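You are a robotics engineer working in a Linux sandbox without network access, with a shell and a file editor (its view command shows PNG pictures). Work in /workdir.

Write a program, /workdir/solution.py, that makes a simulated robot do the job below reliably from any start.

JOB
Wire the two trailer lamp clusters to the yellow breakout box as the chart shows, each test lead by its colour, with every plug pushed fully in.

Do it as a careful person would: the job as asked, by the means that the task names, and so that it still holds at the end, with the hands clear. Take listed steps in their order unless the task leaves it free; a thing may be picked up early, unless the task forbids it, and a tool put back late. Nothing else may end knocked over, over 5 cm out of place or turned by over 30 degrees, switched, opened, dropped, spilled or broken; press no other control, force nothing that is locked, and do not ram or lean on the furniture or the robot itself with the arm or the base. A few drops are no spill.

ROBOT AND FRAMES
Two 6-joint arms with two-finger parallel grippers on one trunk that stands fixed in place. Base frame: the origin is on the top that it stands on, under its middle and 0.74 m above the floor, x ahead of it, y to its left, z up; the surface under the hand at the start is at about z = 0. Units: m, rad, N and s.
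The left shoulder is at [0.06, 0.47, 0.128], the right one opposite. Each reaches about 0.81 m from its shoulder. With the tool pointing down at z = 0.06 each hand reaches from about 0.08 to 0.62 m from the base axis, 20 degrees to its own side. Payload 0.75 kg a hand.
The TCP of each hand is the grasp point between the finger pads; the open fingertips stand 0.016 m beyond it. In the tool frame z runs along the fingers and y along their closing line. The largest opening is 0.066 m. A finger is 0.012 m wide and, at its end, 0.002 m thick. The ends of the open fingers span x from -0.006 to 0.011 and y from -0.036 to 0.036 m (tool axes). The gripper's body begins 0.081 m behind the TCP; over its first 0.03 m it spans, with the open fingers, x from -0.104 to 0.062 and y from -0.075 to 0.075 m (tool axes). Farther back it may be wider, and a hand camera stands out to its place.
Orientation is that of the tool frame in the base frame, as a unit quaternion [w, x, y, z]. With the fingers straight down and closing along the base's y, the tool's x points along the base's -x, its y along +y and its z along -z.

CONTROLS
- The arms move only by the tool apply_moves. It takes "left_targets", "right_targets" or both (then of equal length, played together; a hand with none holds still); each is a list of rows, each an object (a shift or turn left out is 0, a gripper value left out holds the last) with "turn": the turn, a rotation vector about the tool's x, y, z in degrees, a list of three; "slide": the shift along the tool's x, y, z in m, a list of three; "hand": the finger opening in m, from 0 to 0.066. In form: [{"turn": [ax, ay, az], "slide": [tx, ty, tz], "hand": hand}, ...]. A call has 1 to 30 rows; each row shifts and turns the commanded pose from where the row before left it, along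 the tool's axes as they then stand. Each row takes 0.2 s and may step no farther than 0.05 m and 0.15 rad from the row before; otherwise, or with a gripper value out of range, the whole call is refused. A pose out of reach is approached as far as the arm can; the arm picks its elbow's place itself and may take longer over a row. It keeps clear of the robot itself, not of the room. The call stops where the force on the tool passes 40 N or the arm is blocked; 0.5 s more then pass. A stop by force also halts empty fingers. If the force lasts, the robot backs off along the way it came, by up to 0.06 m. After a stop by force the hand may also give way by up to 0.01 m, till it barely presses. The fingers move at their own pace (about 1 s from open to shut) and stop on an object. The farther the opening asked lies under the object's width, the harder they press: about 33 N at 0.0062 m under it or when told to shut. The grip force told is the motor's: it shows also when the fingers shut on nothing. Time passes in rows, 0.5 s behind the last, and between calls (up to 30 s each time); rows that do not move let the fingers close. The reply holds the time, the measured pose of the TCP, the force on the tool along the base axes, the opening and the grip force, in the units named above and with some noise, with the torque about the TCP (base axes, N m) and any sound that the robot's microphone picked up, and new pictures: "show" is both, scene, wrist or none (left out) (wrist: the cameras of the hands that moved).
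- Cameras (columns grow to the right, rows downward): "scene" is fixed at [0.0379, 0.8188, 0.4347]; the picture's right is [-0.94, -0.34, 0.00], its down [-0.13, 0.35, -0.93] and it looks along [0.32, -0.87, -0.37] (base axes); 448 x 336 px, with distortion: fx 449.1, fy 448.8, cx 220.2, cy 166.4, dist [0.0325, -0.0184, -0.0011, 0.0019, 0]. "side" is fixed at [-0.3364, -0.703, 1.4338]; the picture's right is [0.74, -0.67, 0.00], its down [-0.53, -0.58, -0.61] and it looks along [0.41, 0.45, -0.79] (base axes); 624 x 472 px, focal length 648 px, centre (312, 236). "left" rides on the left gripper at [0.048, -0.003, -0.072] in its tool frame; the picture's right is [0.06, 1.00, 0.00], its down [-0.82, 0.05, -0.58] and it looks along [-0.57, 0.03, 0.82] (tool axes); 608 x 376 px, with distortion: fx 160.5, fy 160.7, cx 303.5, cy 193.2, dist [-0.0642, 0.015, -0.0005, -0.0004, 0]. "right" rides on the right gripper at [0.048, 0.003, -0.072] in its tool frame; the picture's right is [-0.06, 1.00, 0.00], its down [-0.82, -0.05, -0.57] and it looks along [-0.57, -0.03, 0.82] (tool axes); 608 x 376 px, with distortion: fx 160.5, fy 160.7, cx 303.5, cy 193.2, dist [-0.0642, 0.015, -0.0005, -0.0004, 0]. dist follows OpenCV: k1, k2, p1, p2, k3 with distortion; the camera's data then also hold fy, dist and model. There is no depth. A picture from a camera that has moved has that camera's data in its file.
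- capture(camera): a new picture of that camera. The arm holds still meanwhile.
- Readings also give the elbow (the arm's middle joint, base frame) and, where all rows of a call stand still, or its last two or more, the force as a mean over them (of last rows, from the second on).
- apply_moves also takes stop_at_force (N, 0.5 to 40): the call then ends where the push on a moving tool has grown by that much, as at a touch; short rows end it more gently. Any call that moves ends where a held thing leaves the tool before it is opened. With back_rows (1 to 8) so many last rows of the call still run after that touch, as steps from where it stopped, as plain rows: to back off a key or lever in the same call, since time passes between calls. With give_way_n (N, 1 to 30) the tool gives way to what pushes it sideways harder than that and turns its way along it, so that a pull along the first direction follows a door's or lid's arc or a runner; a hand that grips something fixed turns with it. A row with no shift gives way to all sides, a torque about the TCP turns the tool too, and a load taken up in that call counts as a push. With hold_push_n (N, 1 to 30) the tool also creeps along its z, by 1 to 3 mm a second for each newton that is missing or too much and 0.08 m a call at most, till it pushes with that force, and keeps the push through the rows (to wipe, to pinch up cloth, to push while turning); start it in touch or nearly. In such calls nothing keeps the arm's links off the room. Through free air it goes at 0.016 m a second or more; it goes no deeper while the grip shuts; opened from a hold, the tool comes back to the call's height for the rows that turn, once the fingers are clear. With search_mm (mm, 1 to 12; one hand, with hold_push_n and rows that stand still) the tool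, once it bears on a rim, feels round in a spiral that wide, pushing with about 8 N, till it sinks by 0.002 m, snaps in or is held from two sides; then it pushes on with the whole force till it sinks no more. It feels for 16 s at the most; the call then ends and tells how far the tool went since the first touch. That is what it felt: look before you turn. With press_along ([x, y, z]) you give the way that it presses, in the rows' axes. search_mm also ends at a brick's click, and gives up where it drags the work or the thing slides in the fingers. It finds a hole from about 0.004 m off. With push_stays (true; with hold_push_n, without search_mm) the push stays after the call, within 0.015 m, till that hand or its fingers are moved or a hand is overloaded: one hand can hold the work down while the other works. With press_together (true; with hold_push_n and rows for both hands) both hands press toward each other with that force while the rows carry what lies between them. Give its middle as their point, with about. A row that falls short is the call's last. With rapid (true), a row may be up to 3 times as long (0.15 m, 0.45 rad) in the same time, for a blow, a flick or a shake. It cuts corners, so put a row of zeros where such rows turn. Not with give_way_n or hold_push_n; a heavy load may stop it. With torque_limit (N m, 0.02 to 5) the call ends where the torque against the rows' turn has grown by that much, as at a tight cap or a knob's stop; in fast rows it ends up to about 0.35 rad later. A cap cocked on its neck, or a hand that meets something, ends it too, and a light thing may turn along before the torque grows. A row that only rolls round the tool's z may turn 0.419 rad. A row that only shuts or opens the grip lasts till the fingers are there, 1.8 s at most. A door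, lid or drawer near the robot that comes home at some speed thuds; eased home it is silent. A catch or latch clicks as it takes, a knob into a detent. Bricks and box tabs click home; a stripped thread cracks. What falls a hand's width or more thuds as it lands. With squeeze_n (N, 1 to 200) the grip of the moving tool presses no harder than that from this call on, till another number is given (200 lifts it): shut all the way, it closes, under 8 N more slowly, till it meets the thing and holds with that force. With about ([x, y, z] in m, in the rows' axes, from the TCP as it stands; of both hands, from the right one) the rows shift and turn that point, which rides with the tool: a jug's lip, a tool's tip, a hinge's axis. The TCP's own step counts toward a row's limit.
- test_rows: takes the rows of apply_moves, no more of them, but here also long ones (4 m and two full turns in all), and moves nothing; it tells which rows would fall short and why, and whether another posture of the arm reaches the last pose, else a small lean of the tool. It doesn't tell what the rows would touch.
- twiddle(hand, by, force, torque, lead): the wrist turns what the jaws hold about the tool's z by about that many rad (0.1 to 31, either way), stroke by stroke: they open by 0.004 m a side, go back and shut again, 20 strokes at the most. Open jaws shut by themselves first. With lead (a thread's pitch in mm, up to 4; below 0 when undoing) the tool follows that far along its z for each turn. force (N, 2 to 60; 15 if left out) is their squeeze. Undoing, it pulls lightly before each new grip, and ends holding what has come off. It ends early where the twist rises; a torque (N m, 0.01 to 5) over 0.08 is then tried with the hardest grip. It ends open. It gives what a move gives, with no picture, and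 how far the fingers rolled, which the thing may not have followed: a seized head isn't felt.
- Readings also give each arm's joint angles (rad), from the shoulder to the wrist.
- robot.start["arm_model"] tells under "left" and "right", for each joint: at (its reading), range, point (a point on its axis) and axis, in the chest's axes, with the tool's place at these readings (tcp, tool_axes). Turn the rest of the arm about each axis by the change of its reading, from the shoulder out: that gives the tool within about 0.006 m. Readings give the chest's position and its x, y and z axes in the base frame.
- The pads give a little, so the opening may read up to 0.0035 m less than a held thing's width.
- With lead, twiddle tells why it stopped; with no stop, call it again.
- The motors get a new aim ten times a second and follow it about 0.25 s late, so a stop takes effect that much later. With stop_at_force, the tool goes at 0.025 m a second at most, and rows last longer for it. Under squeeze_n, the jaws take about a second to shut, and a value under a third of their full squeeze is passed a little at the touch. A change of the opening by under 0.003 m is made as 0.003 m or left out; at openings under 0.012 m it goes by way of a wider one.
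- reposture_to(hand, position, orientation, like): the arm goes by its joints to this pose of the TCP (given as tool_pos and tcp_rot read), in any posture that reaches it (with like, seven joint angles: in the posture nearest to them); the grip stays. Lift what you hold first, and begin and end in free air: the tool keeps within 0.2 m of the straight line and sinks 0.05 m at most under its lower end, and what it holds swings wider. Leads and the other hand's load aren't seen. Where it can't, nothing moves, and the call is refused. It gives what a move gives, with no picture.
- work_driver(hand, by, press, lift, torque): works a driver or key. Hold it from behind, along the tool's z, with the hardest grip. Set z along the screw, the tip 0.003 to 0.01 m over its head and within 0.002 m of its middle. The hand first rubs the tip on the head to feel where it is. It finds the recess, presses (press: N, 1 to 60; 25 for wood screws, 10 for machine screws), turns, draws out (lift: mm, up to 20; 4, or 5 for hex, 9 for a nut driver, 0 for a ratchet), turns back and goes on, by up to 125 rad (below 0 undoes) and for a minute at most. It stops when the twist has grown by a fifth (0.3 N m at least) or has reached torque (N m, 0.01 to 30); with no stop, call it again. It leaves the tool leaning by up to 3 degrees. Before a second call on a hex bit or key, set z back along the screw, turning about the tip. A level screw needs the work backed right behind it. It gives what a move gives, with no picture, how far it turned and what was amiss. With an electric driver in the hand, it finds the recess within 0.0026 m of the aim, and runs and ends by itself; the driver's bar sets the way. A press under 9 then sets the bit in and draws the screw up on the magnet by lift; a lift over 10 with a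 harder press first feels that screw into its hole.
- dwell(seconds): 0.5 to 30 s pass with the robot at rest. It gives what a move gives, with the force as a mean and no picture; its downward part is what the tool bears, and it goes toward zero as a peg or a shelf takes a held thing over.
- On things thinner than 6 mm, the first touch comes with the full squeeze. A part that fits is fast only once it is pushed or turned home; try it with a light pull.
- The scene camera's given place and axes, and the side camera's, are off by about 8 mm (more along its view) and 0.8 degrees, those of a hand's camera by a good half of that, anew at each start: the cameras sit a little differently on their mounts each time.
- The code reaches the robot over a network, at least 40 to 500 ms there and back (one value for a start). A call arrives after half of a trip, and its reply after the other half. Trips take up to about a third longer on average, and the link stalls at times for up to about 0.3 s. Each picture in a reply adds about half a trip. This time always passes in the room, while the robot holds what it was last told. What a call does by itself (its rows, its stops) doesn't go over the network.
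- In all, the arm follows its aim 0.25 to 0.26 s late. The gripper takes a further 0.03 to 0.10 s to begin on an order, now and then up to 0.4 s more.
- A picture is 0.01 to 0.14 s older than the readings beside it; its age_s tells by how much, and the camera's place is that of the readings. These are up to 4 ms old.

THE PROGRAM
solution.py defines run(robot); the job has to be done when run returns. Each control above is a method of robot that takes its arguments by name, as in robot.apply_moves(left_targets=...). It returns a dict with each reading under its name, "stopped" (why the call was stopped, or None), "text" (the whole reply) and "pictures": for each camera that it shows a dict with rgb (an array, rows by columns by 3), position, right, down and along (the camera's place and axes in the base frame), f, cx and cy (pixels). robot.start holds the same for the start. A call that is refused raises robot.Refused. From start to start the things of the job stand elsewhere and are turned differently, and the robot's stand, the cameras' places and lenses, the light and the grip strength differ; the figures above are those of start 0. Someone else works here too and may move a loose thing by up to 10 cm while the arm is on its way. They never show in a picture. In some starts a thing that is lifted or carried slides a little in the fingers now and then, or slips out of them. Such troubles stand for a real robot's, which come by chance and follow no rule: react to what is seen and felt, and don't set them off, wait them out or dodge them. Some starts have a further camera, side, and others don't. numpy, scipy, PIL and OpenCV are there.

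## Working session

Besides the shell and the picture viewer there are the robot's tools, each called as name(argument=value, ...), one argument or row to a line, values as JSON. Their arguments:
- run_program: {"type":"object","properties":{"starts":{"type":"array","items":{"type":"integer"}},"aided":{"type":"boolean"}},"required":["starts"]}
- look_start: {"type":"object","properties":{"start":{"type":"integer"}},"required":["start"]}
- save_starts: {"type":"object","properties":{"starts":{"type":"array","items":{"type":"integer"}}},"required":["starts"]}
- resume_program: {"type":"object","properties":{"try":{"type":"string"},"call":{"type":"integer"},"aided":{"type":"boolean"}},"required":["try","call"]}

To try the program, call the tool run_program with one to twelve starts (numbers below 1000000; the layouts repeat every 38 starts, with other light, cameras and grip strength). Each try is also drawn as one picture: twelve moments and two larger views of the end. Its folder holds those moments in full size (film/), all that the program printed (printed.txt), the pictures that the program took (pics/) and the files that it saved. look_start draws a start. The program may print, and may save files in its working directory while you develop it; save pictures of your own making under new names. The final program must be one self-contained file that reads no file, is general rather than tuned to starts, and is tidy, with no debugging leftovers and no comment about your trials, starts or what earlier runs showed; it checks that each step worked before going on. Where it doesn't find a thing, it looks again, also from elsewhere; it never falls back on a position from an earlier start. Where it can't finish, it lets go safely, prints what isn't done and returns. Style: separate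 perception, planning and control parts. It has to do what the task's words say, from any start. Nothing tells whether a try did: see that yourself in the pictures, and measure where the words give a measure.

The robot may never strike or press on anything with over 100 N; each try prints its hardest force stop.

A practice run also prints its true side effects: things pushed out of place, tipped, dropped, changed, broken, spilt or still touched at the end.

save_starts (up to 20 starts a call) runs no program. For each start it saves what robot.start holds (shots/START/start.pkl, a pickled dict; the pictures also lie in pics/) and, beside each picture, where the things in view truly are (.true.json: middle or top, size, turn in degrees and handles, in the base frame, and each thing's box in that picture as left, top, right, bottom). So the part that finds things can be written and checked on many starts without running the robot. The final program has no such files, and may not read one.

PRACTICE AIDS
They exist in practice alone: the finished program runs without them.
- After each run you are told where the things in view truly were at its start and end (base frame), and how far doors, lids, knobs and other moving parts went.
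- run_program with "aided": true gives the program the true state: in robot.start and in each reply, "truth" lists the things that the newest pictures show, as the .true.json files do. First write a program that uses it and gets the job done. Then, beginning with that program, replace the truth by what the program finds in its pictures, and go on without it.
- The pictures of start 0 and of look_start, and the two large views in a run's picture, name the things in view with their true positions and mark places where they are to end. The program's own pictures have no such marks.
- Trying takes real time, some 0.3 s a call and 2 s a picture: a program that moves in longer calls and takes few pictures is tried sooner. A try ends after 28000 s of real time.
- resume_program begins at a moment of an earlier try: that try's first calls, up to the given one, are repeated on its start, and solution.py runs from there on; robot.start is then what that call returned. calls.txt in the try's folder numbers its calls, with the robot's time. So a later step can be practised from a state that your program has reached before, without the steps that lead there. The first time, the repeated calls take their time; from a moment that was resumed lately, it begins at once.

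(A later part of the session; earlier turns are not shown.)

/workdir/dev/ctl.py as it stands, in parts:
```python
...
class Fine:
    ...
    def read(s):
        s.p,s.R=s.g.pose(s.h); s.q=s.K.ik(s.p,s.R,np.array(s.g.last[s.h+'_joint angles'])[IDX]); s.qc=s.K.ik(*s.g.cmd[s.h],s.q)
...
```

```bash
cd /workdir; sed -n 1,420p solution.py
```

```text
"""Wire two trailer lamp clusters to the yellow breakout box with six coloured test leads.

Parts: the job and its things, perception, planning, control, and the work itself.
Lengths are in metres unless multiplied by MM; poses are 4 x 4 matrices.
"""
from contextlib import suppress
from dataclasses import dataclass, replace
from itertools import combinations, permutations, product

import cv2
import numpy as np
from scipy.optimize import least_squares
from scipy.spatial.transform import Rotation

MM = 1e-3
DEG = np.pi / 180

# ======================================================================================
# The job and its things
# ======================================================================================

# The wiring chart: each lead joins a socket of the box to a socket of a lamp cluster.
CHART = {
    "yellow": (("box", "L"), ("left", "TURN")),
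    "blue": (("box", "54G"), ("left", "FOG")),
    "black": (("box", "58L"), ("left", "TAIL")),
    "brown": (("box", "58R"), ("right", "TAIL")),
    "red": (("box", "54"), ("right", "STOP")),
    "green": (("box", "R"), ("right", "TURN")),
}
COLOUR_OF = {socket: colour for colour, sockets in CHART.items() for socket in sockets}

# A plug's frame lies in the middle of its body, with x toward the pin and z up.
HALF_BODY = 13 * MM
HALF_WIDTH = 6.5 * MM
PIN = 14 * MM
PIN_TIP = np.array([HALF_BODY + PIN, 0, 0])

# A unit's frame lies on the bench under the middle of its face, with x into the face and z up.
SOCKET_HEIGHT = 36 * MM

# Outline of one finger as the hand's camera sees it (tool frame, y from the pad outward).
FINGER = np.array([[-27.6, 7.7, -60], [0.2, 0, 16], [9.9, 0, 16], [9.9, 2.1, 16], [21.1, 26.2, -40]]) * MM
FINGER_HEEL = FINGER[2]
WIDE_OPEN = 66 * MM


def turn(vector):
    return cv2.Rodrigues(np.asarray(vector, float))[0]


def pose(rotation=np.eye(3), place=(0, 0, 0)):
    result = np.eye(4)
    result[:3, :3], result[:3, 3] = rotation, place
    return result


def flat(x, y, yaw=0.0, z=0.0):
    """The pose of a level thing."""
    return pose(turn([0, 0, yaw]), [x, y, z])


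def inverse(frame):
    return pose(frame[:3, :3].T, -frame[:3, :3].T @ frame[:3, 3])


def apply(frame, points):
    return np.asarray(points) @ frame[:3, :3].T + frame[:3, 3]


def moved(frame, shift, spin=(0, 0, 0)):
    """A pose shifted along the base axes and turned about its own origin."""
    return pose(turn(spin) @ frame[:3, :3], frame[:3, 3] + shift)


def difference(frame, other):
    """The shift and the turn, along the base axes, that take the other pose to this one."""
    return np.r_[frame[:3, 3] - other[:3, 3], Rotation.from_matrix(frame[:3, :3] @ other[:3, :3].T).as_rotvec()]


def heading(frame):
    return np.arctan2(frame[1, 0], frame[0, 0])


def wrap(angle):
    return (angle + np.pi) % (2 * np.pi) - np.pi


def tilted(tilt, yaw=0.0):
    """The tool's orientation with the fingers leaning forward from straight down."""
    return turn([0, 0, yaw]) @ turn([0, -tilt, 0]) @ np.diag([-1.0, 1.0, -1.0])


def corners(low, high):
    return np.stack(np.meshgrid(*zip(low, high)), -1).reshape(-1, 3)


def patch(xs, ys, z):
    """A level grid of points, given in mm; rows run along y and columns along x."""
    return np.stack(np.meshgrid(xs, ys, [z]), -1)[:, :, 0] * MM


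# ======================================================================================
# Perception: cameras
# ======================================================================================


def sample(image, pixels, mode=cv2.INTER_LINEAR):
    pixels = np.asarray(pixels, np.float32)
    return cv2.remap(image, pixels[..., 0], pixels[..., 1], mode)


def fill_hull(image, pixels, value):
    hull = cv2.convexHull(np.clip(pixels, -5000, 5000).astype(np.float32))
    cv2.fillConvexPoly(image, np.round(hull * 16).astype(np.int32), value, shift=4)


class Lens:
    def __init__(self, picture):
        self.focal = np.array([picture["f"], picture.get("fy", picture["f"])])
        self.centre = np.array([picture["cx"], picture["cy"]])
        self.distortion = np.array(picture.get("dist", np.zeros(5)), float)
        self.shape = picture["rgb"].shape[:2]

    def project(self, points):
        """Pixels of points given in the camera's frame."""
        depth = np.maximum(points[..., 2], MM)
        x, y = points[..., 0] / depth, points[..., 1] / depth
        k1, k2, p1, p2, k3 = self.distortion
        r2 = np.minimum(x * x + y * y, 9)
        gain = 1 + r2 * (k1 + r2 * (k2 + r2 * k3))
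        bent = [x * gain + 2 * p1 * x * y + p2 * (r2 + 2 * x * x), y * gain + p1 * (r2 + 2 * y * y) + 2 * p2 * x * y]
        return np.stack(bent, -1) * self.focal + self.centre


def finger_points(mount, side, opening):
    """One finger's outline in the camera's frame."""
    return apply(inverse(mount), (FINGER + [0, opening / 2, 0]) * [1, side, 1])


def finger_edges(lens, mount, opening):
    """Pixels along the edges of both fingers, with the outward normal at each."""
    pixels, normals = [], []
    for side in (1, -1):
        outline = finger_points(mount, side, opening)
        for a, b, span in ((0, 1, (0.05, 0.93, 16)), (1, 2, (0.3, 0.7, 4)), (3, 4, (0.08, 0.75, 14))):
            edge = outline[b] - outline[a]
            points = outline[a] + np.linspace(*span)[:, None] * edge
            along = lens.project(points + 0.01 * edge) - lens.project(points)
            pixels.append(lens.project(points))
            normals.append(side * along[:, ::-1] * [1, -1] / np.linalg.norm(along, axis=1)[:, None])
    return np.vstack(pixels), np.vstack(normals)


def fit_mount(lens, nominal, shots):
    """The camera's true pose on the hand, from pictures (opening, rgb) of the fingers over the bare bench.

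    Also returns the share of the fingers' outline that agrees with it."""
    shots = [(opening, rgb.max(2).astype(np.float32)) for opening, rgb in shots]

    def mount(x):
        return nominal @ pose(turn(x[3:]), x[:3])

    def contrast(x):
        pixels, normals = finger_edges(lens, mount(x), shots[0][0])
        outside, inside = sample(shots[0][1], np.stack([pixels + 3 * normals, pixels - 3 * normals]))
        return np.mean(outside - inside)

    def seen_edges(opening, grey, x, reach):
        pixels, normals = finger_edges(lens, mount(x), opening)
        steps = np.arange(-reach, reach + 0.01, 0.25)
        profile = sample(grey, pixels[:, None] + normals[:, None] * steps[:, None])
        dark, light = np.median(profile[:, :4], 1)[:, None], np.median(profile[:, -4:], 1)[:, None]
        lit = np.clip((profile - dark) / (light - dark + 1e-3), 0, 1).sum(1) * 0.25
        return opening, pixels + normals * (reach + 0.125 - lit)[:, None], (light - dark)[:, 0] > 60

    def misfit(x, edges):
        parts = [x / 0.01]
        for opening, seen, clear in edges:
            pixels, normals = finger_edges(lens, mount(x), opening)
            parts.append(((seen - pixels) * normals).sum(1)[clear] / 0.3)
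        return np.concatenate(parts)

    grid = np.mgrid[-12:13:2, -12:13:2, -25:26:5].reshape(3, -1).T * MM
    x = max(np.c_[grid, 0 * grid], key=contrast)
    for reach in (7, 5, 3.5):
        edges = [seen_edges(opening, grey, x, reach) for opening, grey in shots]
        fit = least_squares(misfit, x, x_scale=0.01, loss="cauchy", args=(edges,))
        x = fit.x
    return mount(x), np.sum(abs(fit.fun[6:]) < 2) / sum(len(seen) for _, seen, _ in edges)


def clear_of_fingers(lens, mount, opening):
    """A mask of the pixels that the gripper does not hide."""
    mask = np.ones(lens.shape, np.uint8)
    for side in (1, -1):
        root, toe, heel, rim, back = finger_points(mount, side, opening)
        inner = lens.project(np.vstack([np.linspace(root, toe, 8), heel]))
        outer = lens.project(np.linspace(rim, rim + 0.85 * (back - rim), 8))
        knee = outer[-1]
        out, up = np.sign(knee[0] - inner[-1, 0]), np.sign(inner[0, 1] - inner[-1, 1])
        far_side, far_top = lens.centre + [400 * out, 300 * up]
        beyond = [knee + [30 * out, -8 * up], [far_side, knee[1] - 20 * up], [far_side, far_top], [inner[0, 0], far_top]]
        cv2.fillPoly(mask, [np.round(np.vstack([inner, outer, beyond]) * 16).astype(np.int32)], 0, shift=4)
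    return cv2.erode(mask, np.ones((3, 3)))


class View:
    """A picture of a hand's camera, with the state of the arm that took it."""

    def __init__(self, arm, rgb):
        self.arm, self.lens, self.rgb = arm, arm.lens, rgb
        self.image = rgb.astype(np.float32)
        self.reading, self.opening = arm.reading, arm.opening
        self.sensitivity = arm.model.sensitivity(arm.joints, arm.reading)
        self.clear = clear_of_fingers(arm.lens, arm.mount, arm.opening)

    @property
    def tool(self):
        return self.arm.model.corrected(self.reading, self.sensitivity)

    @property
    def camera(self):
        return self.tool @ self.arm.mount

    def project(self, points):
        return self.lens.project(apply(inverse(self.camera), points))

    def hide(self, mask, frame, low, high):
        """Clears the part of a mask that a box, given in its own frame, covers."""
        points = np.stack(np.meshgrid(*np.linspace(low, high, 5).T), -1).reshape(-1, 3)
        points = apply(inverse(self.camera) @ frame, points)
        points = points[points[:, 2] > 0.3 * np.linalg.norm(points, axis=1)]
        if len(points) > 2:
            fill_hull(mask, self.lens.project(points), 0)


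# ======================================================================================
# Perception: the box and the lamp clusters
# ======================================================================================

# Width and height of the print on the labels, in mm.
PRINT_SIZE = {"TURN": (27, 7.3), "STOP": (27, 7.5), "TAIL": (26, 9), "FOG": (26, 9), "58L": (22, 9), "L": (6.5, 9),
              "54G": (24, 9), "54": (15, 9), "R": (7.5, 9), "58R": (24, 9), "LEFT LAMPS": (82, 10), "RIGHT LAMPS": (90, 10)}


def on_face(u, z):
    """The point of a unit's frame that lies u mm right of the face's middle and z mm over the bench."""
    u, z = np.broadcast_arrays(u, z)
    return np.stack([0 * u, -u, z], -1) * MM


class Drawing:
    """A picture of a unit's face, drawn in mm."""

    SCALE = 4

    def __init__(self):
        self.image = np.full((150 * self.SCALE, 250 * self.SCALE, 3), (150, 120, 85), np.float32)

    def pixel(self, u, z):
        return np.stack([np.asarray(u) + 125, 140 - np.asarray(z)], -1) * self.SCALE - 0.5

    def area(self, u, z, width, height):
        left, top = np.round(self.pixel(u - width / 2, z + height / 2) + 0.5).astype(int)
        return self.image[top:top + round(height * self.SCALE), left:left + round(width * self.SCALE)]

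    def disc(self, u, z, diameter, colour):
        centre = tuple(np.round(self.pixel(u, z) * 16).astype(int))
        cv2.circle(self.image, centre, int(diameter * self.SCALE * 8), colour, -1, shift=4)

    def text(self, words, u, z, colour):
        ink = np.zeros((120, 70 * len(words)), np.uint8)
        cv2.putText(ink, words, (10, 90), cv2.FONT_HERSHEY_SIMPLEX, 3, 255, 13)
        x, y, width, height = cv2.boundingRect(ink)
        area = self.area(u, z, *PRINT_SIZE[words])
        ink = cv2.resize(ink[y:y + height, x:x + width], area.shape[1::-1], interpolation=cv2.INTER_AREA)
        area += (np.array(colour) - area) * ink[..., None] / 255

    def template(self, us, zs, blur):
        """The drawing at these columns and rows, blurred by so many mm across and up."""
        pixels = self.pixel(*np.meshgrid(us, zs))
        low = np.maximum(pixels.min((0, 1)).astype(int) - 30, 0)
        high = pixels.max((0, 1)).astype(int) + 30
        part = self.image[low[1]:high[1], low[0]:high[0]]
        return sample(cv2.GaussianBlur(part, (0, 0), blur[0] * self.SCALE, sigmaY=blur[1] * self.SCALE), pixels - low)


class Unit:
    """The breakout box or a lamp cluster: how its face looks, and where it was last seen."""

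    def __init__(self, name, labels, caption=None):
        self.name, self.frame = name, None
        self.width, height, pitch, label_width = (145, 126, 46, 32) if caption else (212, 72, 34, 30)
        self.low = np.array([-8 if caption else 0, -self.width / 2, 0]) * MM
        self.high = np.array([100, self.width / 2, height]) * MM
        self.drawing = Drawing()
        self.drawing.area(0, height / 2 + 3, self.width, height - 6)[:] = (25, 22, 20) if caption else (190, 145, 20)
        self.sockets, self.marks = {}, {}
        for index, label in enumerate(labels):
            u = (index - (len(labels) - 1) / 2) * pitch
            self.sockets[label] = on_face(u, SOCKET_HEIGHT / MM)
            self.drawing.area(u, 54, label_width, 13 if caption else 12.5)[:] = (215, 200, 185)
            self.drawing.text(label, u, 54, (25, 22, 20))
            for diameter, colour in ((15, (165, 130, 90)), (9, (45, 38, 30)), (4.4, (10, 10, 10))):
                self.drawing.disc(u, SOCKET_HEIGHT / MM, diameter, colour)
            self.marks["label", label] = (u, 54, 38 if caption else 33, 18)
            self.marks["ring", label] = (u, SOCKET_HEIGHT / MM, 17, 17)
        if caption:
            self.drawing.text(caption, 0, 14, (190, 180, 170))
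            self.marks["caption", "start"], self.marks["caption", "end"] = (-24, 14, 44, 14), (24, 14, 44, 14)

    def seat(self, label):
        """The pose of a plug that is fully home in a socket."""
        return self.frame @ pose(place=self.sockets[label] - [HALF_BODY, 0, 0])


def make_units():
    units = (Unit("left", ("TURN", "TAIL", "FOG"), "LEFT LAMPS"), Unit("box", ("58L", "L", "54G", "54", "R", "58R")),
             Unit("right", ("STOP", "TAIL", "TURN"), "RIGHT LAMPS"))
    return {unit.name: unit for unit in units}


def correlate(image, valid, template, least_share):
    """Normalised correlation over the valid pixels only, and the valid share, at each offset."""

    def slide(a, b):
        return cv2.matchTemplate(np.ascontiguousarray(a), np.ascontiguousarray(b), cv2.TM_CCORR)

    valid, ones = valid.astype(np.float32), np.ones(template.shape[:2], np.float32)
    count = np.maximum(slide(valid, ones), 1)
    cross = image_spread = template_spread = 0
    for channel in range(3):
        a = (image[..., channel] - image[..., channel].mean()) * valid
        b = template[..., channel] - template[..., channel].mean()
        sum_a, sum_b = slide(a, ones), slide(valid, b)
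        cross = cross + slide(a, b) - sum_a * sum_b / count
        image_spread = image_spread + slide(a * a, ones) - sum_a * sum_a / count
        template_spread = template_spread + slide(valid, b * b) - sum_b * sum_b / count
    score = cross / np.sqrt(np.maximum(image_spread, count) * np.maximum(template_spread, count))
    share = count / ones.size
    return np.where(share >= least_share, score, -1), share


def summit(score):
    """Column, row and height of a score map's highest point, or None if that lies on its border."""
    row, column = np.unravel_index(score.argmax(), score.shape)
    around = score[max(row - 1, 0):row + 2, max(column - 1, 0):column + 2]
    if around.shape != (3, 3) or around.min() <= -1:
        return None
    across, down = (0.5 * (a - c) / min(a - 2 * b + c, -1e-9) for a, b, c in (around[1], around[:, 1]))
    return column + across, row + down, around[1, 1]


def search_face(view, unit, rolls=(0,), yaws=(-12, 0, 12), rise=10):
    """Looks for a unit's face anywhere ahead. Returns the match's score and the unit's pose in the camera's frame.

    Rolls (degrees) and rise (mm) allow for a camera whose own pose is not well known."""
    step, camera = 2.0, view.camera
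    us, zs = np.arange(-unit.width / 2 - 4, unit.width / 2 + 4.1, step), np.arange(68, 4, -step)
    template = unit.drawing.template(us, zs, (1.5, 1.5))
    wall = on_face(*np.meshgrid(np.arange(-330, 330, step), np.arange(68 + rise, 4 - rise, -step)))
    best = (-1, None)
    for roll in rolls:
        from_base = inverse(moved(camera, np.zeros(3), [roll * DEG, 0, 0]))
        for yaw in yaws:
            for distance in np.arange(0.08, 0.42, 0.0125):
                plane = from_base @ flat(camera[0, 3] + distance, camera[1, 3], yaw * DEG)
                pixels = view.lens.project(apply(plane, wall))
                score, share = correlate(sample(view.image, pixels), sample(view.clear, pixels) > 0, template, 0.6)
                score = score * share ** 0.3
                spot = np.unravel_index(score.argmax(), score.shape)
                if score[spot] > best[0]:
                    best = (score[spot], plane @ pose(place=wall[spot] - on_face(us[0], zs[0])))
    return best


@dataclass
class Sighting:
    """A label, ring or caption of a unit, found in a view."""

    view: View
    unit: Unit
    mark: tuple
    point: np.ndarray
    pixel: np.ndarray


def sight_marks(view, unit, in_camera, reach, covered=(), least=0.72):
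    """Finds a unit's marks within reach (mm) of where its pose in the camera's frame puts them."""
    found = []
    for mark, (u, z, width, height) in unit.marks.items():
        points = apply(in_camera, on_face(np.array([u, u + 1, u]), np.array([z, z, z + 1])))
        pixels = view.lens.project(points)
        inside = np.all((pixels[0] > 5) & (pixels[0] < np.array(view.lens.shape[::-1]) - 5))
        if points[0, 2] < 0.04 or not inside or (mark[0] == "ring" and (unit.name, mark[1]) in covered):
            continue
        pixel_size = np.linalg.norm(np.linalg.pinv((pixels[1:] - pixels[0]).T), axis=1)
        if pixel_size.max() > (2.2 if mark[0] == "ring" else 3.2):
            continue
        step = max(0.4, 0.5 * pixel_size.min())
        margin = int(reach / step) + 1

        def grid(extra):
            across, up = int(width / 2 / step) + extra, int(height / 2 / step) + extra
            return u + step * np.arange(-across, across + 1), z - step * np.arange(-up, up + 1)

        window = view.lens.project(apply(in_camera, on_face(*np.meshgrid(*grid(margin)))))
        template = unit.drawing.template(*grid(0), 0.9 * pixel_size)
        peak = summit(correlate(sample(view.image, window), sample(view.clear, window) > 0, template, 0.62)[0])
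        if peak and peak[2] > least:
            seen = on_face(u + (peak[0] - margin) * step, z - (peak[1] - margin) * step)
            found.append(Sighting(view, unit, mark, on_face(u, z), view.lens.project(apply(in_camera, seen))))
    return found


def calibrate(sightings):
    """Fits the errors of the arms' readings and the places of the units to all sightings together."""
    views = list({id(s.view): s.view for s in sightings}.values())
    models = list({id(v.arm): v.arm.model for v in views}.values())
```

```bash
cd /workdir; python -m pyflakes --version; python - <<'E'
import ast,sys
src=open('solution.py').read()
t=ast.parse(src)
# unused locals & unused module-level names
class V(ast.NodeVisitor):
    def visit_FunctionDef(s,n):
        st={};ld=set()
        for m in ast.walk(n):
            if isinstance(m,ast.Name):
                (st.setdefault(m.id,m.lineno) if isinstance(m.ctx,ast.Store) else ld.add(m.id))
        for k,l in st.items():
            if k not in ld and k!='_': print('unused local',n.name,k,l)
        for a in n.args.args+n.args.kwonlyargs:
            if a.arg not in ld and a.arg not in('self','_'): print('unused arg',n.name,a.arg,n.lineno)
        s.generic_visit(n)
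V().visit(t)
loads={m.id for m in ast.walk(t) if isinstance(m,ast.Name) and isinstance(m.ctx,ast.Load)}
attrs={m.attr for m in ast.walk(t) if isinstance(m,ast.Attribute) and isinstance(m.ctx,ast.Load)}
for n in ast.walk(t):
    if isinstance(n,(ast.FunctionDef,ast.ClassDef)) and n.name not in loads|attrs and not n.name.startswith('__'): print('unused def',n.name)
for n in t.body:
    if isinstance(n,ast.Assign):
        for m in ast.walk(n):
            if isinstance(m,ast.Name) and isinstance(m.ctx,ast.Store) and m.id not in loads: print('unused const',m.id)
    if isinstance(n,(ast.Import,ast.ImportFrom)):
        for a in n.names:
            if (a.asname or a.name) not in loads: print('unused import',a.name)
for m in ast.walk(t):
    if isinstance(m,ast.Attribute) and isinstance(m.ctx,ast.Store) and m.attr not in attrs: print('unused attr',m.attr,m.lineno)
import builtins
defined={m.id for m in ast.walk(t) if isinstance(m,ast.Name) and isinstance(m.ctx,ast.Store)}|{n.name for n in ast.walk(t) if isinstance(n,(ast.FunctionDef,ast.ClassDef))}|{a.arg for n in ast.walk(t) if isinstance(n,ast.arguments) for a in n.args+n.kwonlyargs+([n.vararg] if n.vararg else [])+([n.kwarg] if n.kwarg else [])}|{(a.asname or a.name) for n in ast.walk(t) if isinstance(n,(ast.Import,ast.ImportFrom)) for a in n.names}|{n.name for n in ast.walk(t) if isinstance(n,ast.ExceptHandler) and n.name}
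print('undefined',[x for x in loads if x not in defined and not hasattr(builtins,x)])
print(max(len(l) for l in src.splitlines()))
E
sed -n 420,900p solution.py
```

```text
unused local aim agreed 1804
unused def run
undefined []
137
    models = list({id(v.arm): v.arm.model for v in views}.values())
    units = list({s.unit.name: s.unit for s in sightings}.values())
    groups = [(view, unit, [s for s in sightings if s.view is view and s.unit is unit]) for view in views for unit in units]
    groups = [(view, unit, np.array([s.point for s in seen]), np.array([s.pixel for s in seen]))
              for view, unit, seen in groups if seen]
    count = len(models) * len(ERROR_SPREAD)
    places = np.ravel([(*unit.frame[:2, 3], heading(unit.frame)) for unit in units])

    def misfit(x):
        for model, errors in zip(models, x[:count].reshape(len(models), -1)):
            model.errors = errors * ERROR_SPREAD
        for unit, place in zip(units, x[count:].reshape(-1, 3)):
            unit.frame = flat(*place)
        parts = [(view.project(apply(unit.frame, points)) - pixels).ravel() / 0.4 for view, unit, points, pixels in groups]
        return np.concatenate(parts + [x[:count], (x[count:] - places) / 0.3])

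    start = np.concatenate([model.errors / ERROR_SPREAD for model in models] + [places])
    misfit(least_squares(misfit, start, loss="soft_l1", x_scale="jac", max_nfev=30).x)


def fit_unit(sightings, frame, spread):
    """A unit's pose as one camera sees it: the given one, shifted and turned within spread (x, y, z, yaw).

    Also returns the sightings that agree with it."""
    view = sightings[0].view
    points, pixels = np.array([s.point for s in sightings]), np.array([s.pixel for s in sightings])

    def placed(x):
        x = x * spread
        return moved(frame, x[:3], [0, 0, x[3]])

    def misfit(x):
        return np.r_[(view.project(apply(placed(x), points)) - pixels).ravel() / 0.4, x]

    fit = least_squares(misfit, least_squares(misfit, np.zeros(4), loss="soft_l1").x, loss="cauchy", f_scale=2)
    errors = np.linalg.norm(fit.fun[:-4].reshape(-1, 2), axis=1)
    return placed(fit.x), [s for s, error in zip(sightings, errors) if error < 4]


def track_unit(view, unit, frame, reach, spread, covered, in_camera=None):
    """A unit's pose near the given one, and the number of its marks that bear it out."""
    in_camera = inverse(view.camera) @ frame if in_camera is None else in_camera
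    sightings = sight_marks(view, unit, in_camera, reach, covered, least=0.66)
    if not sightings:
        return frame, 0
    found, agreed = fit_unit(sightings, frame, spread)
    return found, len(agreed)


def find_moved_unit(view, unit, covered):
    """The pose of a unit that is no longer where it was, or None."""
    _, in_camera = search_face(view, unit, yaws=range(-36, 37, 12))
    frame = view.camera @ in_camera
    frame, agreed = track_unit(view, unit, flat(*frame[:2, 3], heading(frame)), 10, [0.02, 0.02, 0.002, 0.2], covered, in_camera)
    return frame if agreed >= 3 and np.linalg.norm((frame - unit.frame)[:2, 3]) < 0.15 else None


# ======================================================================================
# Perception: the leads
# ======================================================================================

# Each colour from brightly lit to shaded, as log(R/G), log(B/G) and log(G) relative to the bench's own colour.
PALETTE = {
    "bench": [(-0.13, 0.1, 0.25), (0, 0, 0), (0.06, -0.07, -0.45), (0.12, -0.05, -1.2)],
    "black": [(-0.12, 0.2, -0.55), (-0.13, 0.25, -1.4), (0.1, 0.15, -1.9), (0.15, 0.1, -2.8)],
    "blue": [(-0.32, 0.45, -0.6), (-0.5, 0.55, -0.05), (-0.75, 0.85, -0.3), (-0.72, 1.05, -1.3), (-0.5, 0.95, -1.9), (-0.3, 0.7, -2.3)],
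    "green": [(-0.45, -0.25, -0.25), (-0.7, -0.15, 0.2), (-1.2, -0.5, -0.1), (-1.15, -0.8, -0.8), (-0.6, -0.5, -1.9)],
    "yellow": [(-0.15, -0.4, 0.35), (-0.1, -0.9, 0.25), (0.1, -1.5, -0.05), (0.22, -1.65, -0.7), (0.25, -1.2, -1.4)],
    "brown": [(0.2, -0.07, -0.3), (0.42, -0.33, -0.65), (0.6, -0.62, -1.2), (0.72, -0.65, -1.9), (0.7, -0.3, -2.3)],
    "red": [(0.55, 0.18, -0.4), (1.0, 0.15, -0.95), (1.5, -0.2, -1.7), (1.8, 0, -2.4)],
}
CODE = {name: index + 1 for index, name in enumerate(PALETTE)}
UNSEEN, BENCH = 0, CODE["bench"]

# The part of the bench on which leads are looked for.
WORK_LOW, WORK_HIGH = np.array([0.06, -0.46]), np.array([0.56, 0.58])

# How far from a plug its cord may be taken to tow it.
TOW_RANGE = (0.04, 0.13)


def nearest_colours(relative):
    """The code of the palette's nearest colour for each pixel of a picture divided by the bench's colour."""
    weights = np.float32([10, 10, 3.3])
    shades = [(CODE[name], shade) for name, line in PALETTE.items()
              for a, b in zip(line, line[1:]) for shade in np.linspace(a, b, 5)]
    codes, shades = np.uint8([code for code, _ in shades]), np.float32([shade for _, shade in shades]) * weights
    red, green, blue = np.moveaxis(np.log(relative), -1, 0)
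    features = np.stack([red - green, blue - green, green], -1) * weights
    offsets = (shades * shades).sum(1) / 2
    return np.array([codes[np.argmax(row @ shades.T - offsets, 1)] for row in features])


def colour_codes(image, visible, bench_colour):
    """Colour codes of a picture, judged against the bench next to each pixel so that sheen and shadows cancel."""
    image, bench_colour = cv2.GaussianBlur(image, (0, 0), 0.5) + 8, np.float32(bench_colour) + 8
    bare = (nearest_colours(image / bench_colour) == BENCH) * visible
    bare = cv2.erode(bare, np.ones((3, 3))).astype(np.float32)
    weight = cv2.GaussianBlur(bare, (0, 0), 9)[..., None] + 0.02
    relative = image * weight / (cv2.GaussianBlur(image * bare[..., None], (0, 0), 9) + 0.02 * bench_colour)
    codes = nearest_colours(relative)
    codes[(codes == BENCH) & (relative[..., 1] < 0.5) | (relative.max(-1) < 0.15)] = CODE["black"]
    # Rims of coloured things blur into hues of their own, and the shade beside them is dark.
    for rim, causes in (("black", ("blue", "green", "yellow", "red", "brown")), ("yellow", ("green",)), ("brown", ("yellow", "red"))):
        cause = cv2.dilate(np.isin(codes, [CODE[name] for name in causes]).astype(np.uint8), np.ones((3, 3)))
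        codes[(codes == CODE[rim]) & (cause > 0)] = BENCH
    return codes


@dataclass
class Plug:
    colour: str
    frame: np.ndarray
    score: float

    @property
    def place(self):
        return self.frame[:2, 3]


def plug_parts():
    """Points whose convex hulls are a plug's body, its strain relief and the first bit of its cord."""
    angles = np.arange(8) * np.pi / 4

    def ring(x, radius):
        return np.c_[np.full(8, x), radius * np.cos(angles), radius * np.sin(angles)]

    half = np.array([HALF_BODY, HALF_WIDTH, HALF_WIDTH])
    body = np.vstack([corners(-size, size) for size in half - (1 - np.eye(3)) * MM])
    return body, np.vstack([ring(-13, 3.3), ring(-25, 2.3)]) * MM, np.vstack([ring(-25, 1.6), ring(-34, 1.6)]) * MM


PLUG_PARTS = plug_parts()


class BenchView:
    """What a view shows of the bench and the leads on it, as colour codes."""

    def __init__(self, view, obstacles):
        self.view, self.eye = view, view.camera[:3, 3]
        visible = view.clear.copy()
        for box in obstacles:
            view.hide(visible, *box)
        points = self.grid(WORK_LOW, WORK_HIGH, MM)
        pixels = view.project(points)
        sharp = np.linalg.norm(points - self.eye, axis=-1) < min(0.4, 3.2 * self.eye[2])
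        sharp &= sample(visible, pixels, cv2.INTER_NEAREST) > 0
        bare = sample(view.image, pixels[::4, ::4])[sharp[::4, ::4]]
        self.bench_colour = np.median(bare if len(bare) else view.image.reshape(-1, 3), 0)
        self.all_codes = colour_codes(view.image, visible, self.bench_colour)
        self.codes = self.all_codes * visible
        self.plan = sample(self.codes, pixels, cv2.INTER_NEAREST) * sharp

    @staticmethod
    def grid(low, high, step):
        """Points at the height of a lying plug's axis; rows run along y and columns along x."""
        x, y = np.meshgrid(*(a + step * np.arange(round((b - a) / step) + 1) for a, b in zip(low, high)))
        return np.stack([x, y, np.full_like(x, HALF_WIDTH)], -1)

    def codes_at(self, points):
        pixels = self.view.project(points)
        return sample(self.codes, pixels.reshape(-1, pixels.shape[-2], 2), cv2.INTER_NEAREST).reshape(pixels.shape[:-1])

    def outline_template(self, frame, step, radius):
        """+1 where the camera sees a plug that lies so, -1 in a band round it; drawn in the plan's plane."""
        size = 2 * round(radius / step) + 1
        shape = np.zeros((size, size), np.uint8)
        for part in PLUG_PARTS:
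            rays = apply(frame, part) - self.eye
            spots = self.eye[:2] + rays[:, :2] * (HALF_WIDTH - self.eye[2]) / rays[:, 2:]
            fill_hull(shape, (spots - frame[:2, 3]) / step + size // 2, 1)
        band = cv2.dilate(shape, cv2.getStructuringElement(cv2.MORPH_ELLIPSE, (2 * round(3 * MM / step) + 1,) * 2))
        template = 2 * shape.astype(np.float32) - band
        return template / np.abs(template).sum()

    def match(self, colour, place, headings, step, reach):
        """The plug that best explains the picture within reach of a place, at one of these headings."""
        radius, reach = 44 * MM, round(reach / step) * step
        codes = self.codes_at(self.grid(place - radius - reach, place + radius + reach, step))
        evidence = np.select([codes == CODE[colour], codes == BENCH, codes == UNSEEN], [1, -1, 0], -0.45).astype(np.float32)
        best = None
        for angle in headings:
            template = self.outline_template(flat(*place, angle, HALF_WIDTH), step, radius)
            _, score, _, spot = cv2.minMaxLoc(cv2.matchTemplate(evidence, template, cv2.TM_CCORR))
            if best is None or score > best.score:
                best = Plug(colour, flat(*(place - reach + step * np.array(spot)), wrap(angle), HALF_WIDTH), score)
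        return best

    def refine(self, plug):
        for spread, step, reach in ((12 * DEG, MM, 5 * MM), (3 * DEG, 0.5 * MM, 2 * MM)):
            plug = self.match(plug.colour, plug.place, heading(plug.frame) + np.linspace(-spread, spread, 7), step, reach)
        return plug

    def settle(self, plug):
        """The better fit of a plug and of the one that lies the other way round."""
        reversed_plug = replace(plug, frame=plug.frame @ flat(-3 * MM, 0, np.pi))
        return max(self.refine(plug), self.refine(reversed_plug), key=lambda p: p.score)

    def plugs(self, colour, near=None, least=0.5):
        """The plugs of a colour that lie on the bench (within 0.06 m of near, if given), best match first."""
        solid = cv2.GaussianBlur((self.plan == CODE[colour]).astype(np.float32), (0, 0), 5)
        found = []
        for _ in range(12):
            _, density, _, spot = cv2.minMaxLoc(solid)
            if density < 0.5:
                break
            cv2.circle(solid, spot, 16, 0, -1)
            place = WORK_LOW + np.array(spot) * MM
            if near is not None and np.linalg.norm(place - near) > 0.06:
                continue
            plug = self.match(colour, place, np.arange(0, 360, 15) * DEG, MM, 12 * MM)
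            if plug.score > least - 0.15:
                found.append(self.settle(plug))
        return distinct([plug for plug in found if plug.score > least])

    def find_again(self, plug):
        """A plug that was seen before, as it lies now, or None."""
        unmoved = self.refine(self.match(plug.colour, plug.place, [heading(plug.frame)], MM, 6 * MM))
        found = self.plugs(plug.colour, plug.place)
        if unmoved.score > 0.36:
            found = distinct(found + [replace(unmoved, score=unmoved.score + 0.12)])
        return min(found, key=lambda p: np.linalg.norm(p.place - plug.place), default=None)

    def cord_stretches(self, plug):
        """Level poses on straight stretches of a plug's cord, within TOW_RANGE of it and heading for it."""
        points = WORK_LOW + np.argwhere(self.plan.T == CODE[plug.colour]) * MM
        stretches = []
        for point in points[::12]:
            around = points[np.linalg.norm(points - point, axis=1) < 12 * MM]
            middle = around.mean(0)
            if TOW_RANGE[0] < np.linalg.norm(plug.place - middle) < TOW_RANGE[1] and len(around) > 30:
                spreads, axes = np.linalg.eigh(np.cov(around.T))
                along = axes[:, 1] * np.sign(axes[:, 1] @ (plug.place - middle))
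                if spreads[0] < (2.5 * MM) ** 2 and spreads[1] > (5.5 * MM) ** 2:
                    stretches.append(flat(*middle, np.arctan2(along[1], along[0]), HALF_WIDTH))
        return stretches

    def foreign_share(self, points, colour):
        """The share of the points (rows of them) that may lie on a lead of another colour."""
        foreign = ~np.isin(self.codes, (UNSEEN, BENCH, CODE[colour]))
        foreign = cv2.morphologyEx(foreign.astype(np.uint8), cv2.MORPH_OPEN, np.ones((2, 2)))
        return sample(foreign, self.view.project(points), cv2.INTER_NEAREST).mean()


def distinct(plugs):
    """The best of each group of plugs that stand for the same one, best first."""
    kept = []
    for plug in sorted(plugs, key=lambda p: -p.score):
        gaps = [abs(apply(inverse(other.frame), plug.frame[:3, 3])[:2]) for other in kept if other.colour == plug.colour]
        if not any(np.all(gap < [28 * MM, 11 * MM]) for gap in gaps):
            kept.append(plug)
    return kept


# Distances outward of an edge of a held plug at which it is looked for.
EDGE_STEPS = np.arange(-11, 11.01, 0.1) * MM


def find_outline(profile, own):
    """The index at which a profile of colours passes from the plug to what lies behind it, or None."""
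    share = np.convolve(own, np.ones(25) / 25)
    drop = share[:len(own)] - share[24:]
    index = 25 + np.argmax(drop[25:-25])
    if drop[index] < 0.5:
        return None
    for _ in range(2):
        window = profile[max(index - 18, 0):index + 19]
        inside, outside = window[:6].mean(0), window[-6:].mean(0)
        share = np.clip((window - outside) @ (inside - outside) / (np.sum((inside - outside) ** 2) + 1), 0, 1)
        index = min(max(index - 18, 0) + round(share.sum() - 0.5), len(own) - 1)
    return index


def find_highlight(profile, own):
    """The index at which a profile of colours crosses a bright line on the plug, or None."""
    light = np.log(profile.mean(1) + 8)
    over_top, over_rear = light[12:-12] - light[24:], light[12:-12] - light[:-24]
    ridge = np.minimum(over_top + 0.3 * over_rear, 4 * over_rear + 0.05) * (np.convolve(own, np.ones(25) / 25, "valid") > 0.6)
    return 12 + ridge.argmax() if ridge.max() > 0.08 else None


# The front top, rear top and rear bottom edges of a plug, all in mm: where each lies, the sets of strips
# across it that are tried (clear of the pin and the cord), what it looks like, and how exactly it is found.
PLUG_EDGES = (((12.6, 0, 6.1), [(-4, -3, 3, 4)], find_outline, 0.15),
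              ((-12.6, 0, 5.7), [range(-4, 5)], find_highlight, 0.2),
              ((-12.6, 0, -6.1), [(-5.2, -4.6, 4.6, 5.2), (-5.2, -4.6), (4.6, 5.2)], find_outline, 0.4))


def edge_shift(view, mask, held, corner, strip_sets, find):
    """How far outward of where its assumed pose in the tool puts it an edge of a held plug is seen.

    Returns the outward direction in the tool's frame and the distance, or None."""
    edge = apply(held, corner)
    ray = (edge - view.arm.mount[:3, 3]) * [1, 0, 1]
    outward = np.sign(corner[2]) * np.cross(ray, held[:3, 1]) / np.linalg.norm(ray)
    for strips in strip_sets:
        points = edge + EDGE_STEPS[:, None] * outward + np.array(strips)[:, None, None] * MM * held[:3, 1]
        pixels = view.lens.project(apply(inverse(view.arm.mount), points))
        index = find(sample(view.image, pixels).mean(0), sample(mask, pixels, cv2.INTER_NEAREST).mean(0))
        if index is not None:
            return outward, EDGE_STEPS[index]
    return None


def slipped(held, ahead, above, pitch):
    """A plug's pose, shifted along its own axes and with its pin turned up."""
    return held @ pose(turn([0, -pitch, 0]), [ahead, 0, above])


def along_sight(arm, held, ahead):
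    """A held plug's pose, moved so far ahead along the camera's line of sight."""
    ray = (held[:3, 3] - arm.mount[:3, 3]) * [1, 0, 1]
    return moved(held, ahead * ray / (ray @ held[:3, 0]))


def measure_hold(view, colour, held):
    """How a held plug has slipped (ahead, above, pitch) from its assumed pose in the tool, or None if that isn't seen clearly."""
    bench = BenchView(view, [])
    mask = bench.all_codes == CODE[colour]
    if colour in ("black", "brown"):
        mask |= (bench.all_codes == CODE["black"]) | np.all(view.image < 0.45 * bench.bench_colour, -1)
    mask = cv2.morphologyEx(mask.astype(np.uint8), cv2.MORPH_CLOSE, np.ones((7, 1)))
    slip = np.zeros(3)
    for _ in range(3):
        guess, missing = slipped(held, *slip), []
        rows, values = list(np.diag(1 / np.array([5 * MM, 2 * MM, 10 * DEG]))), [0.0, 0.0, 0.0]
        for corner, strip_sets, find, spread in PLUG_EDGES:
            seen = edge_shift(view, mask, guess, np.array(corner) * MM, strip_sets, find)
            missing.append(seen is None)
            if seen:
                swing = guess[:3, :3] @ [-corner[2] * MM, 0, corner[0] * MM]
                rows.append(seen[0] @ np.c_[held[:3, [0, 2]], swing] / (spread * MM))
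                values.append(seen[1] / (spread * MM) + rows[-1] @ slip)
        slip = np.linalg.lstsq(rows, values, rcond=None)[0]
    return None if any(missing[:2]) or np.linalg.norm(rows @ slip - values) > 4.2 else slip


# ======================================================================================
# Planning: the arms' geometry
# ======================================================================================

# How far the readings may be off: six joint offsets, the tool's place and turn, height, and two joints' sag.
ERROR_SPREAD = np.r_[[0.03] * 6, [0.004] * 3, [0.015] * 3, 0.003, 0.01, 0.01]
MOVING_JOINTS = [0, 1, 3, 4, 5, 6]
WRIST_BEND = 4
JOINT_STIFFNESS = np.array([75, 250, 300, 75, 150, 50.0])
JOINT_FRICTION = np.array([2.5, 13, 8, 4, 4, 3.5]) / 1000
LEAST_SLACK = 15 * MM
ROW_SHIFT, ROW_TURN = 0.04, 0.13


def between(first, last):
    """Poses at a row's distance from each other, on the straight way from one pose to another."""
    gap = difference(last, first)
    count = int(max(np.linalg.norm(gap[:3]) / ROW_SHIFT, np.linalg.norm(gap[3:]) / ROW_TURN)) + 1
    return [moved(first, gap[:3] * share, gap[3:] * share) for share in np.arange(1, count + 1) / count]


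class ArmModel:
    """An arm's kinematics, and the errors by which its readings differ from the truth."""

    def __init__(self, start, name):
        model, chest = start["arm_model"][name], np.array(start["chest position"])
        self.rest, self.ranges = np.array(model["at"])[MOVING_JOINTS], np.array(model["range"])[MOVING_JOINTS]
        self.points, self.axes = np.array(model["point"])[MOVING_JOINTS] + chest, np.array(model["axis"])[MOVING_JOINTS]
        self.axes = self.axes / np.linalg.norm(self.axes, axis=1)[:, None]
        self.tool = pose(Rotation.from_matrix(np.transpose(model["tool_axes"])).as_matrix(), model["tcp"] + chest)
        self.shoulder, elbow, wrist = self.points[[1, 2, 4]]
        self.wrist = apply(inverse(self.tool), wrist)
        self.span = np.linalg.norm(elbow - self.shoulder) + np.linalg.norm(wrist - elbow)
        self.errors = np.zeros(len(ERROR_SPREAD))

    def forward(self, joints):
        """The tool's pose and the Jacobian at these joint angles."""
        chain, axes, points = np.eye(4), [], []
        for axis, point, angle in zip(self.axes, self.points, joints - self.rest):
            axes.append(chain[:3, :3] @ axis)
            points.append(apply(chain, point))
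            rotation = turn(axis * angle)
            chain = chain @ pose(rotation, point - rotation @ point)
        tool = chain @ self.tool
        return tool, np.vstack([np.cross(axes, tool[:3, 3] - points).T, np.transpose(axes)])

    def solve(self, goal, joints=None):
        """Joint angles that put the tool at a pose, or None."""
        joints = self.rest if joints is None else joints
        for _ in range(40):
            tool, jacobian = self.forward(joints)
            gap = difference(goal, tool)
            if abs(gap).max() < 1e-4:
                return joints
            step = np.linalg.lstsq(jacobian, gap, rcond=None)[0]
            joints = joints + step * min(1, 0.3 / abs(step).max())
        return None

    def allows(self, joints):
        return joints is not None and np.all((self.ranges[:, 0] + 0.1 < joints) & (joints < self.ranges[:, 1] - 0.1))

    def follow(self, joints, goal):
        """The joint angles after a straight move from these to a true pose; None if a joint ends or the wrist straightens on the way."""
        for reading in between(self.forward(joints)[0], self.reading_for(goal, joints)):
            joints = self.solve(reading, joints)
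            if not self.allows(joints) or joints[WRIST_BEND] < 0.2:
                return None
        return joints

    def slack(self, reading):
        """By how much the arm could reach farther than this reading; negative if it cannot get there."""
        slack = self.span - np.linalg.norm(apply(reading, self.wrist) - self.shoulder)
        if slack < 0:
            return slack
        return slack if self.allows(self.solve(reading)) else -0.1

    def reaches(self, goal, slack=LEAST_SLACK):
        """Whether the tool can truly take this pose with so much slack, and with the wrist bent enough to steer it."""
        if self.slack(goal) < 0 or abs(self.solve(goal)[WRIST_BEND]) < 0.25:
            return False
        return self.slack(self.reading_for(goal, self.rest)) > slack

    def within_reach(self, reading):
        """The reading, drawn toward the shoulder if it is too far out."""
        inward = (self.shoulder - reading[:3, 3]) * [1, 1, 0]
        for distance in np.arange(0, 0.15, 0.005):
            drawn = moved(reading, inward * distance / np.linalg.norm(inward))
            if self.slack(drawn) > 0.8 * LEAST_SLACK:
                return drawn
        return reading

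    def sensitivity(self, joints, reading):
        """How each of the errors shifts and turns the tool."""
        jacobian = self.forward(joints)[1]
        result = np.zeros((6, len(ERROR_SPREAD)))
        result[:, :6], result[:3, 6:9], result[3:, 9:12], result[2, 12] = jacobian, reading[:3, :3], reading[:3, :3], 1
        for column, joint in ((13, 1), (14, 2)):
            lever = (jacobian[:3, joint] + np.cross(jacobian[3:, joint], -0.12 * reading[:3, 2]))[2]
            result[:, column] = jacobian[:, joint] * lever / 0.4
        return result

    def corrected(self, reading, sensitivity):
        """The tool's true pose at a reading."""
        error = sensitivity @ self.errors
        return moved(reading, error[:3], error[3:])

    def reading_for(self, goal, joints):
        """The reading at which the tool truly has this pose."""
        reading = goal
        for _ in range(2):
            solved = self.solve(reading, joints)
            joints = joints if solved is None else solved
            error = self.sensitivity(joints, reading) @ self.errors
            reading = moved(goal, -error[:3], -error[3:])
        return reading

    def give(self, joints, force, lever):
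        """The angles by which the joints' aims must lead them so that the tool exerts a force at a lever."""
        return self.forward(joints)[1].T @ np.r_[force, np.cross(lever, force)] / JOINT_STIFFNESS

    def drag(self, joints, shift, spin=(0, 0, 0)):
        """The angles by which the joints' aims must lead them to overcome their friction in such a motion of the tool."""
        return JOINT_FRICTION * np.tanh(np.linalg.solve(self.forward(joints)[1], np.r_[shift, spin]) / 0.004)


# ======================================================================================
# Planning: grips, and which plug goes where next
# ======================================================================================

NARROW_OPEN = 24 * MM
CORD_LENGTH = 0.38
HEEL_HEIGHT = 3 * MM
HOVER = 60 * MM

# How far the pin of a dangling lead hangs below the TCP, and the heights at which it is clear of the bench and just lies on it.
HANGING = 0.46
ALOFT, PAID_OUT = HANGING + 0.07, HANGING - 0.12

# The two rolls about its pin, toward the arm's own side, between which a plug is wriggled in; the first is the approach's.
WRIGGLES = np.array([(0, 24), (0, -24), (10, 32), (18, 38)]) * DEG

# Beyond these leans at a socket, the gripper would come too near the lamps' lenses or the bench.
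SEATING_TILTS = (22 * DEG, 50 * DEG)
python3.13: No module named pyflakes
```

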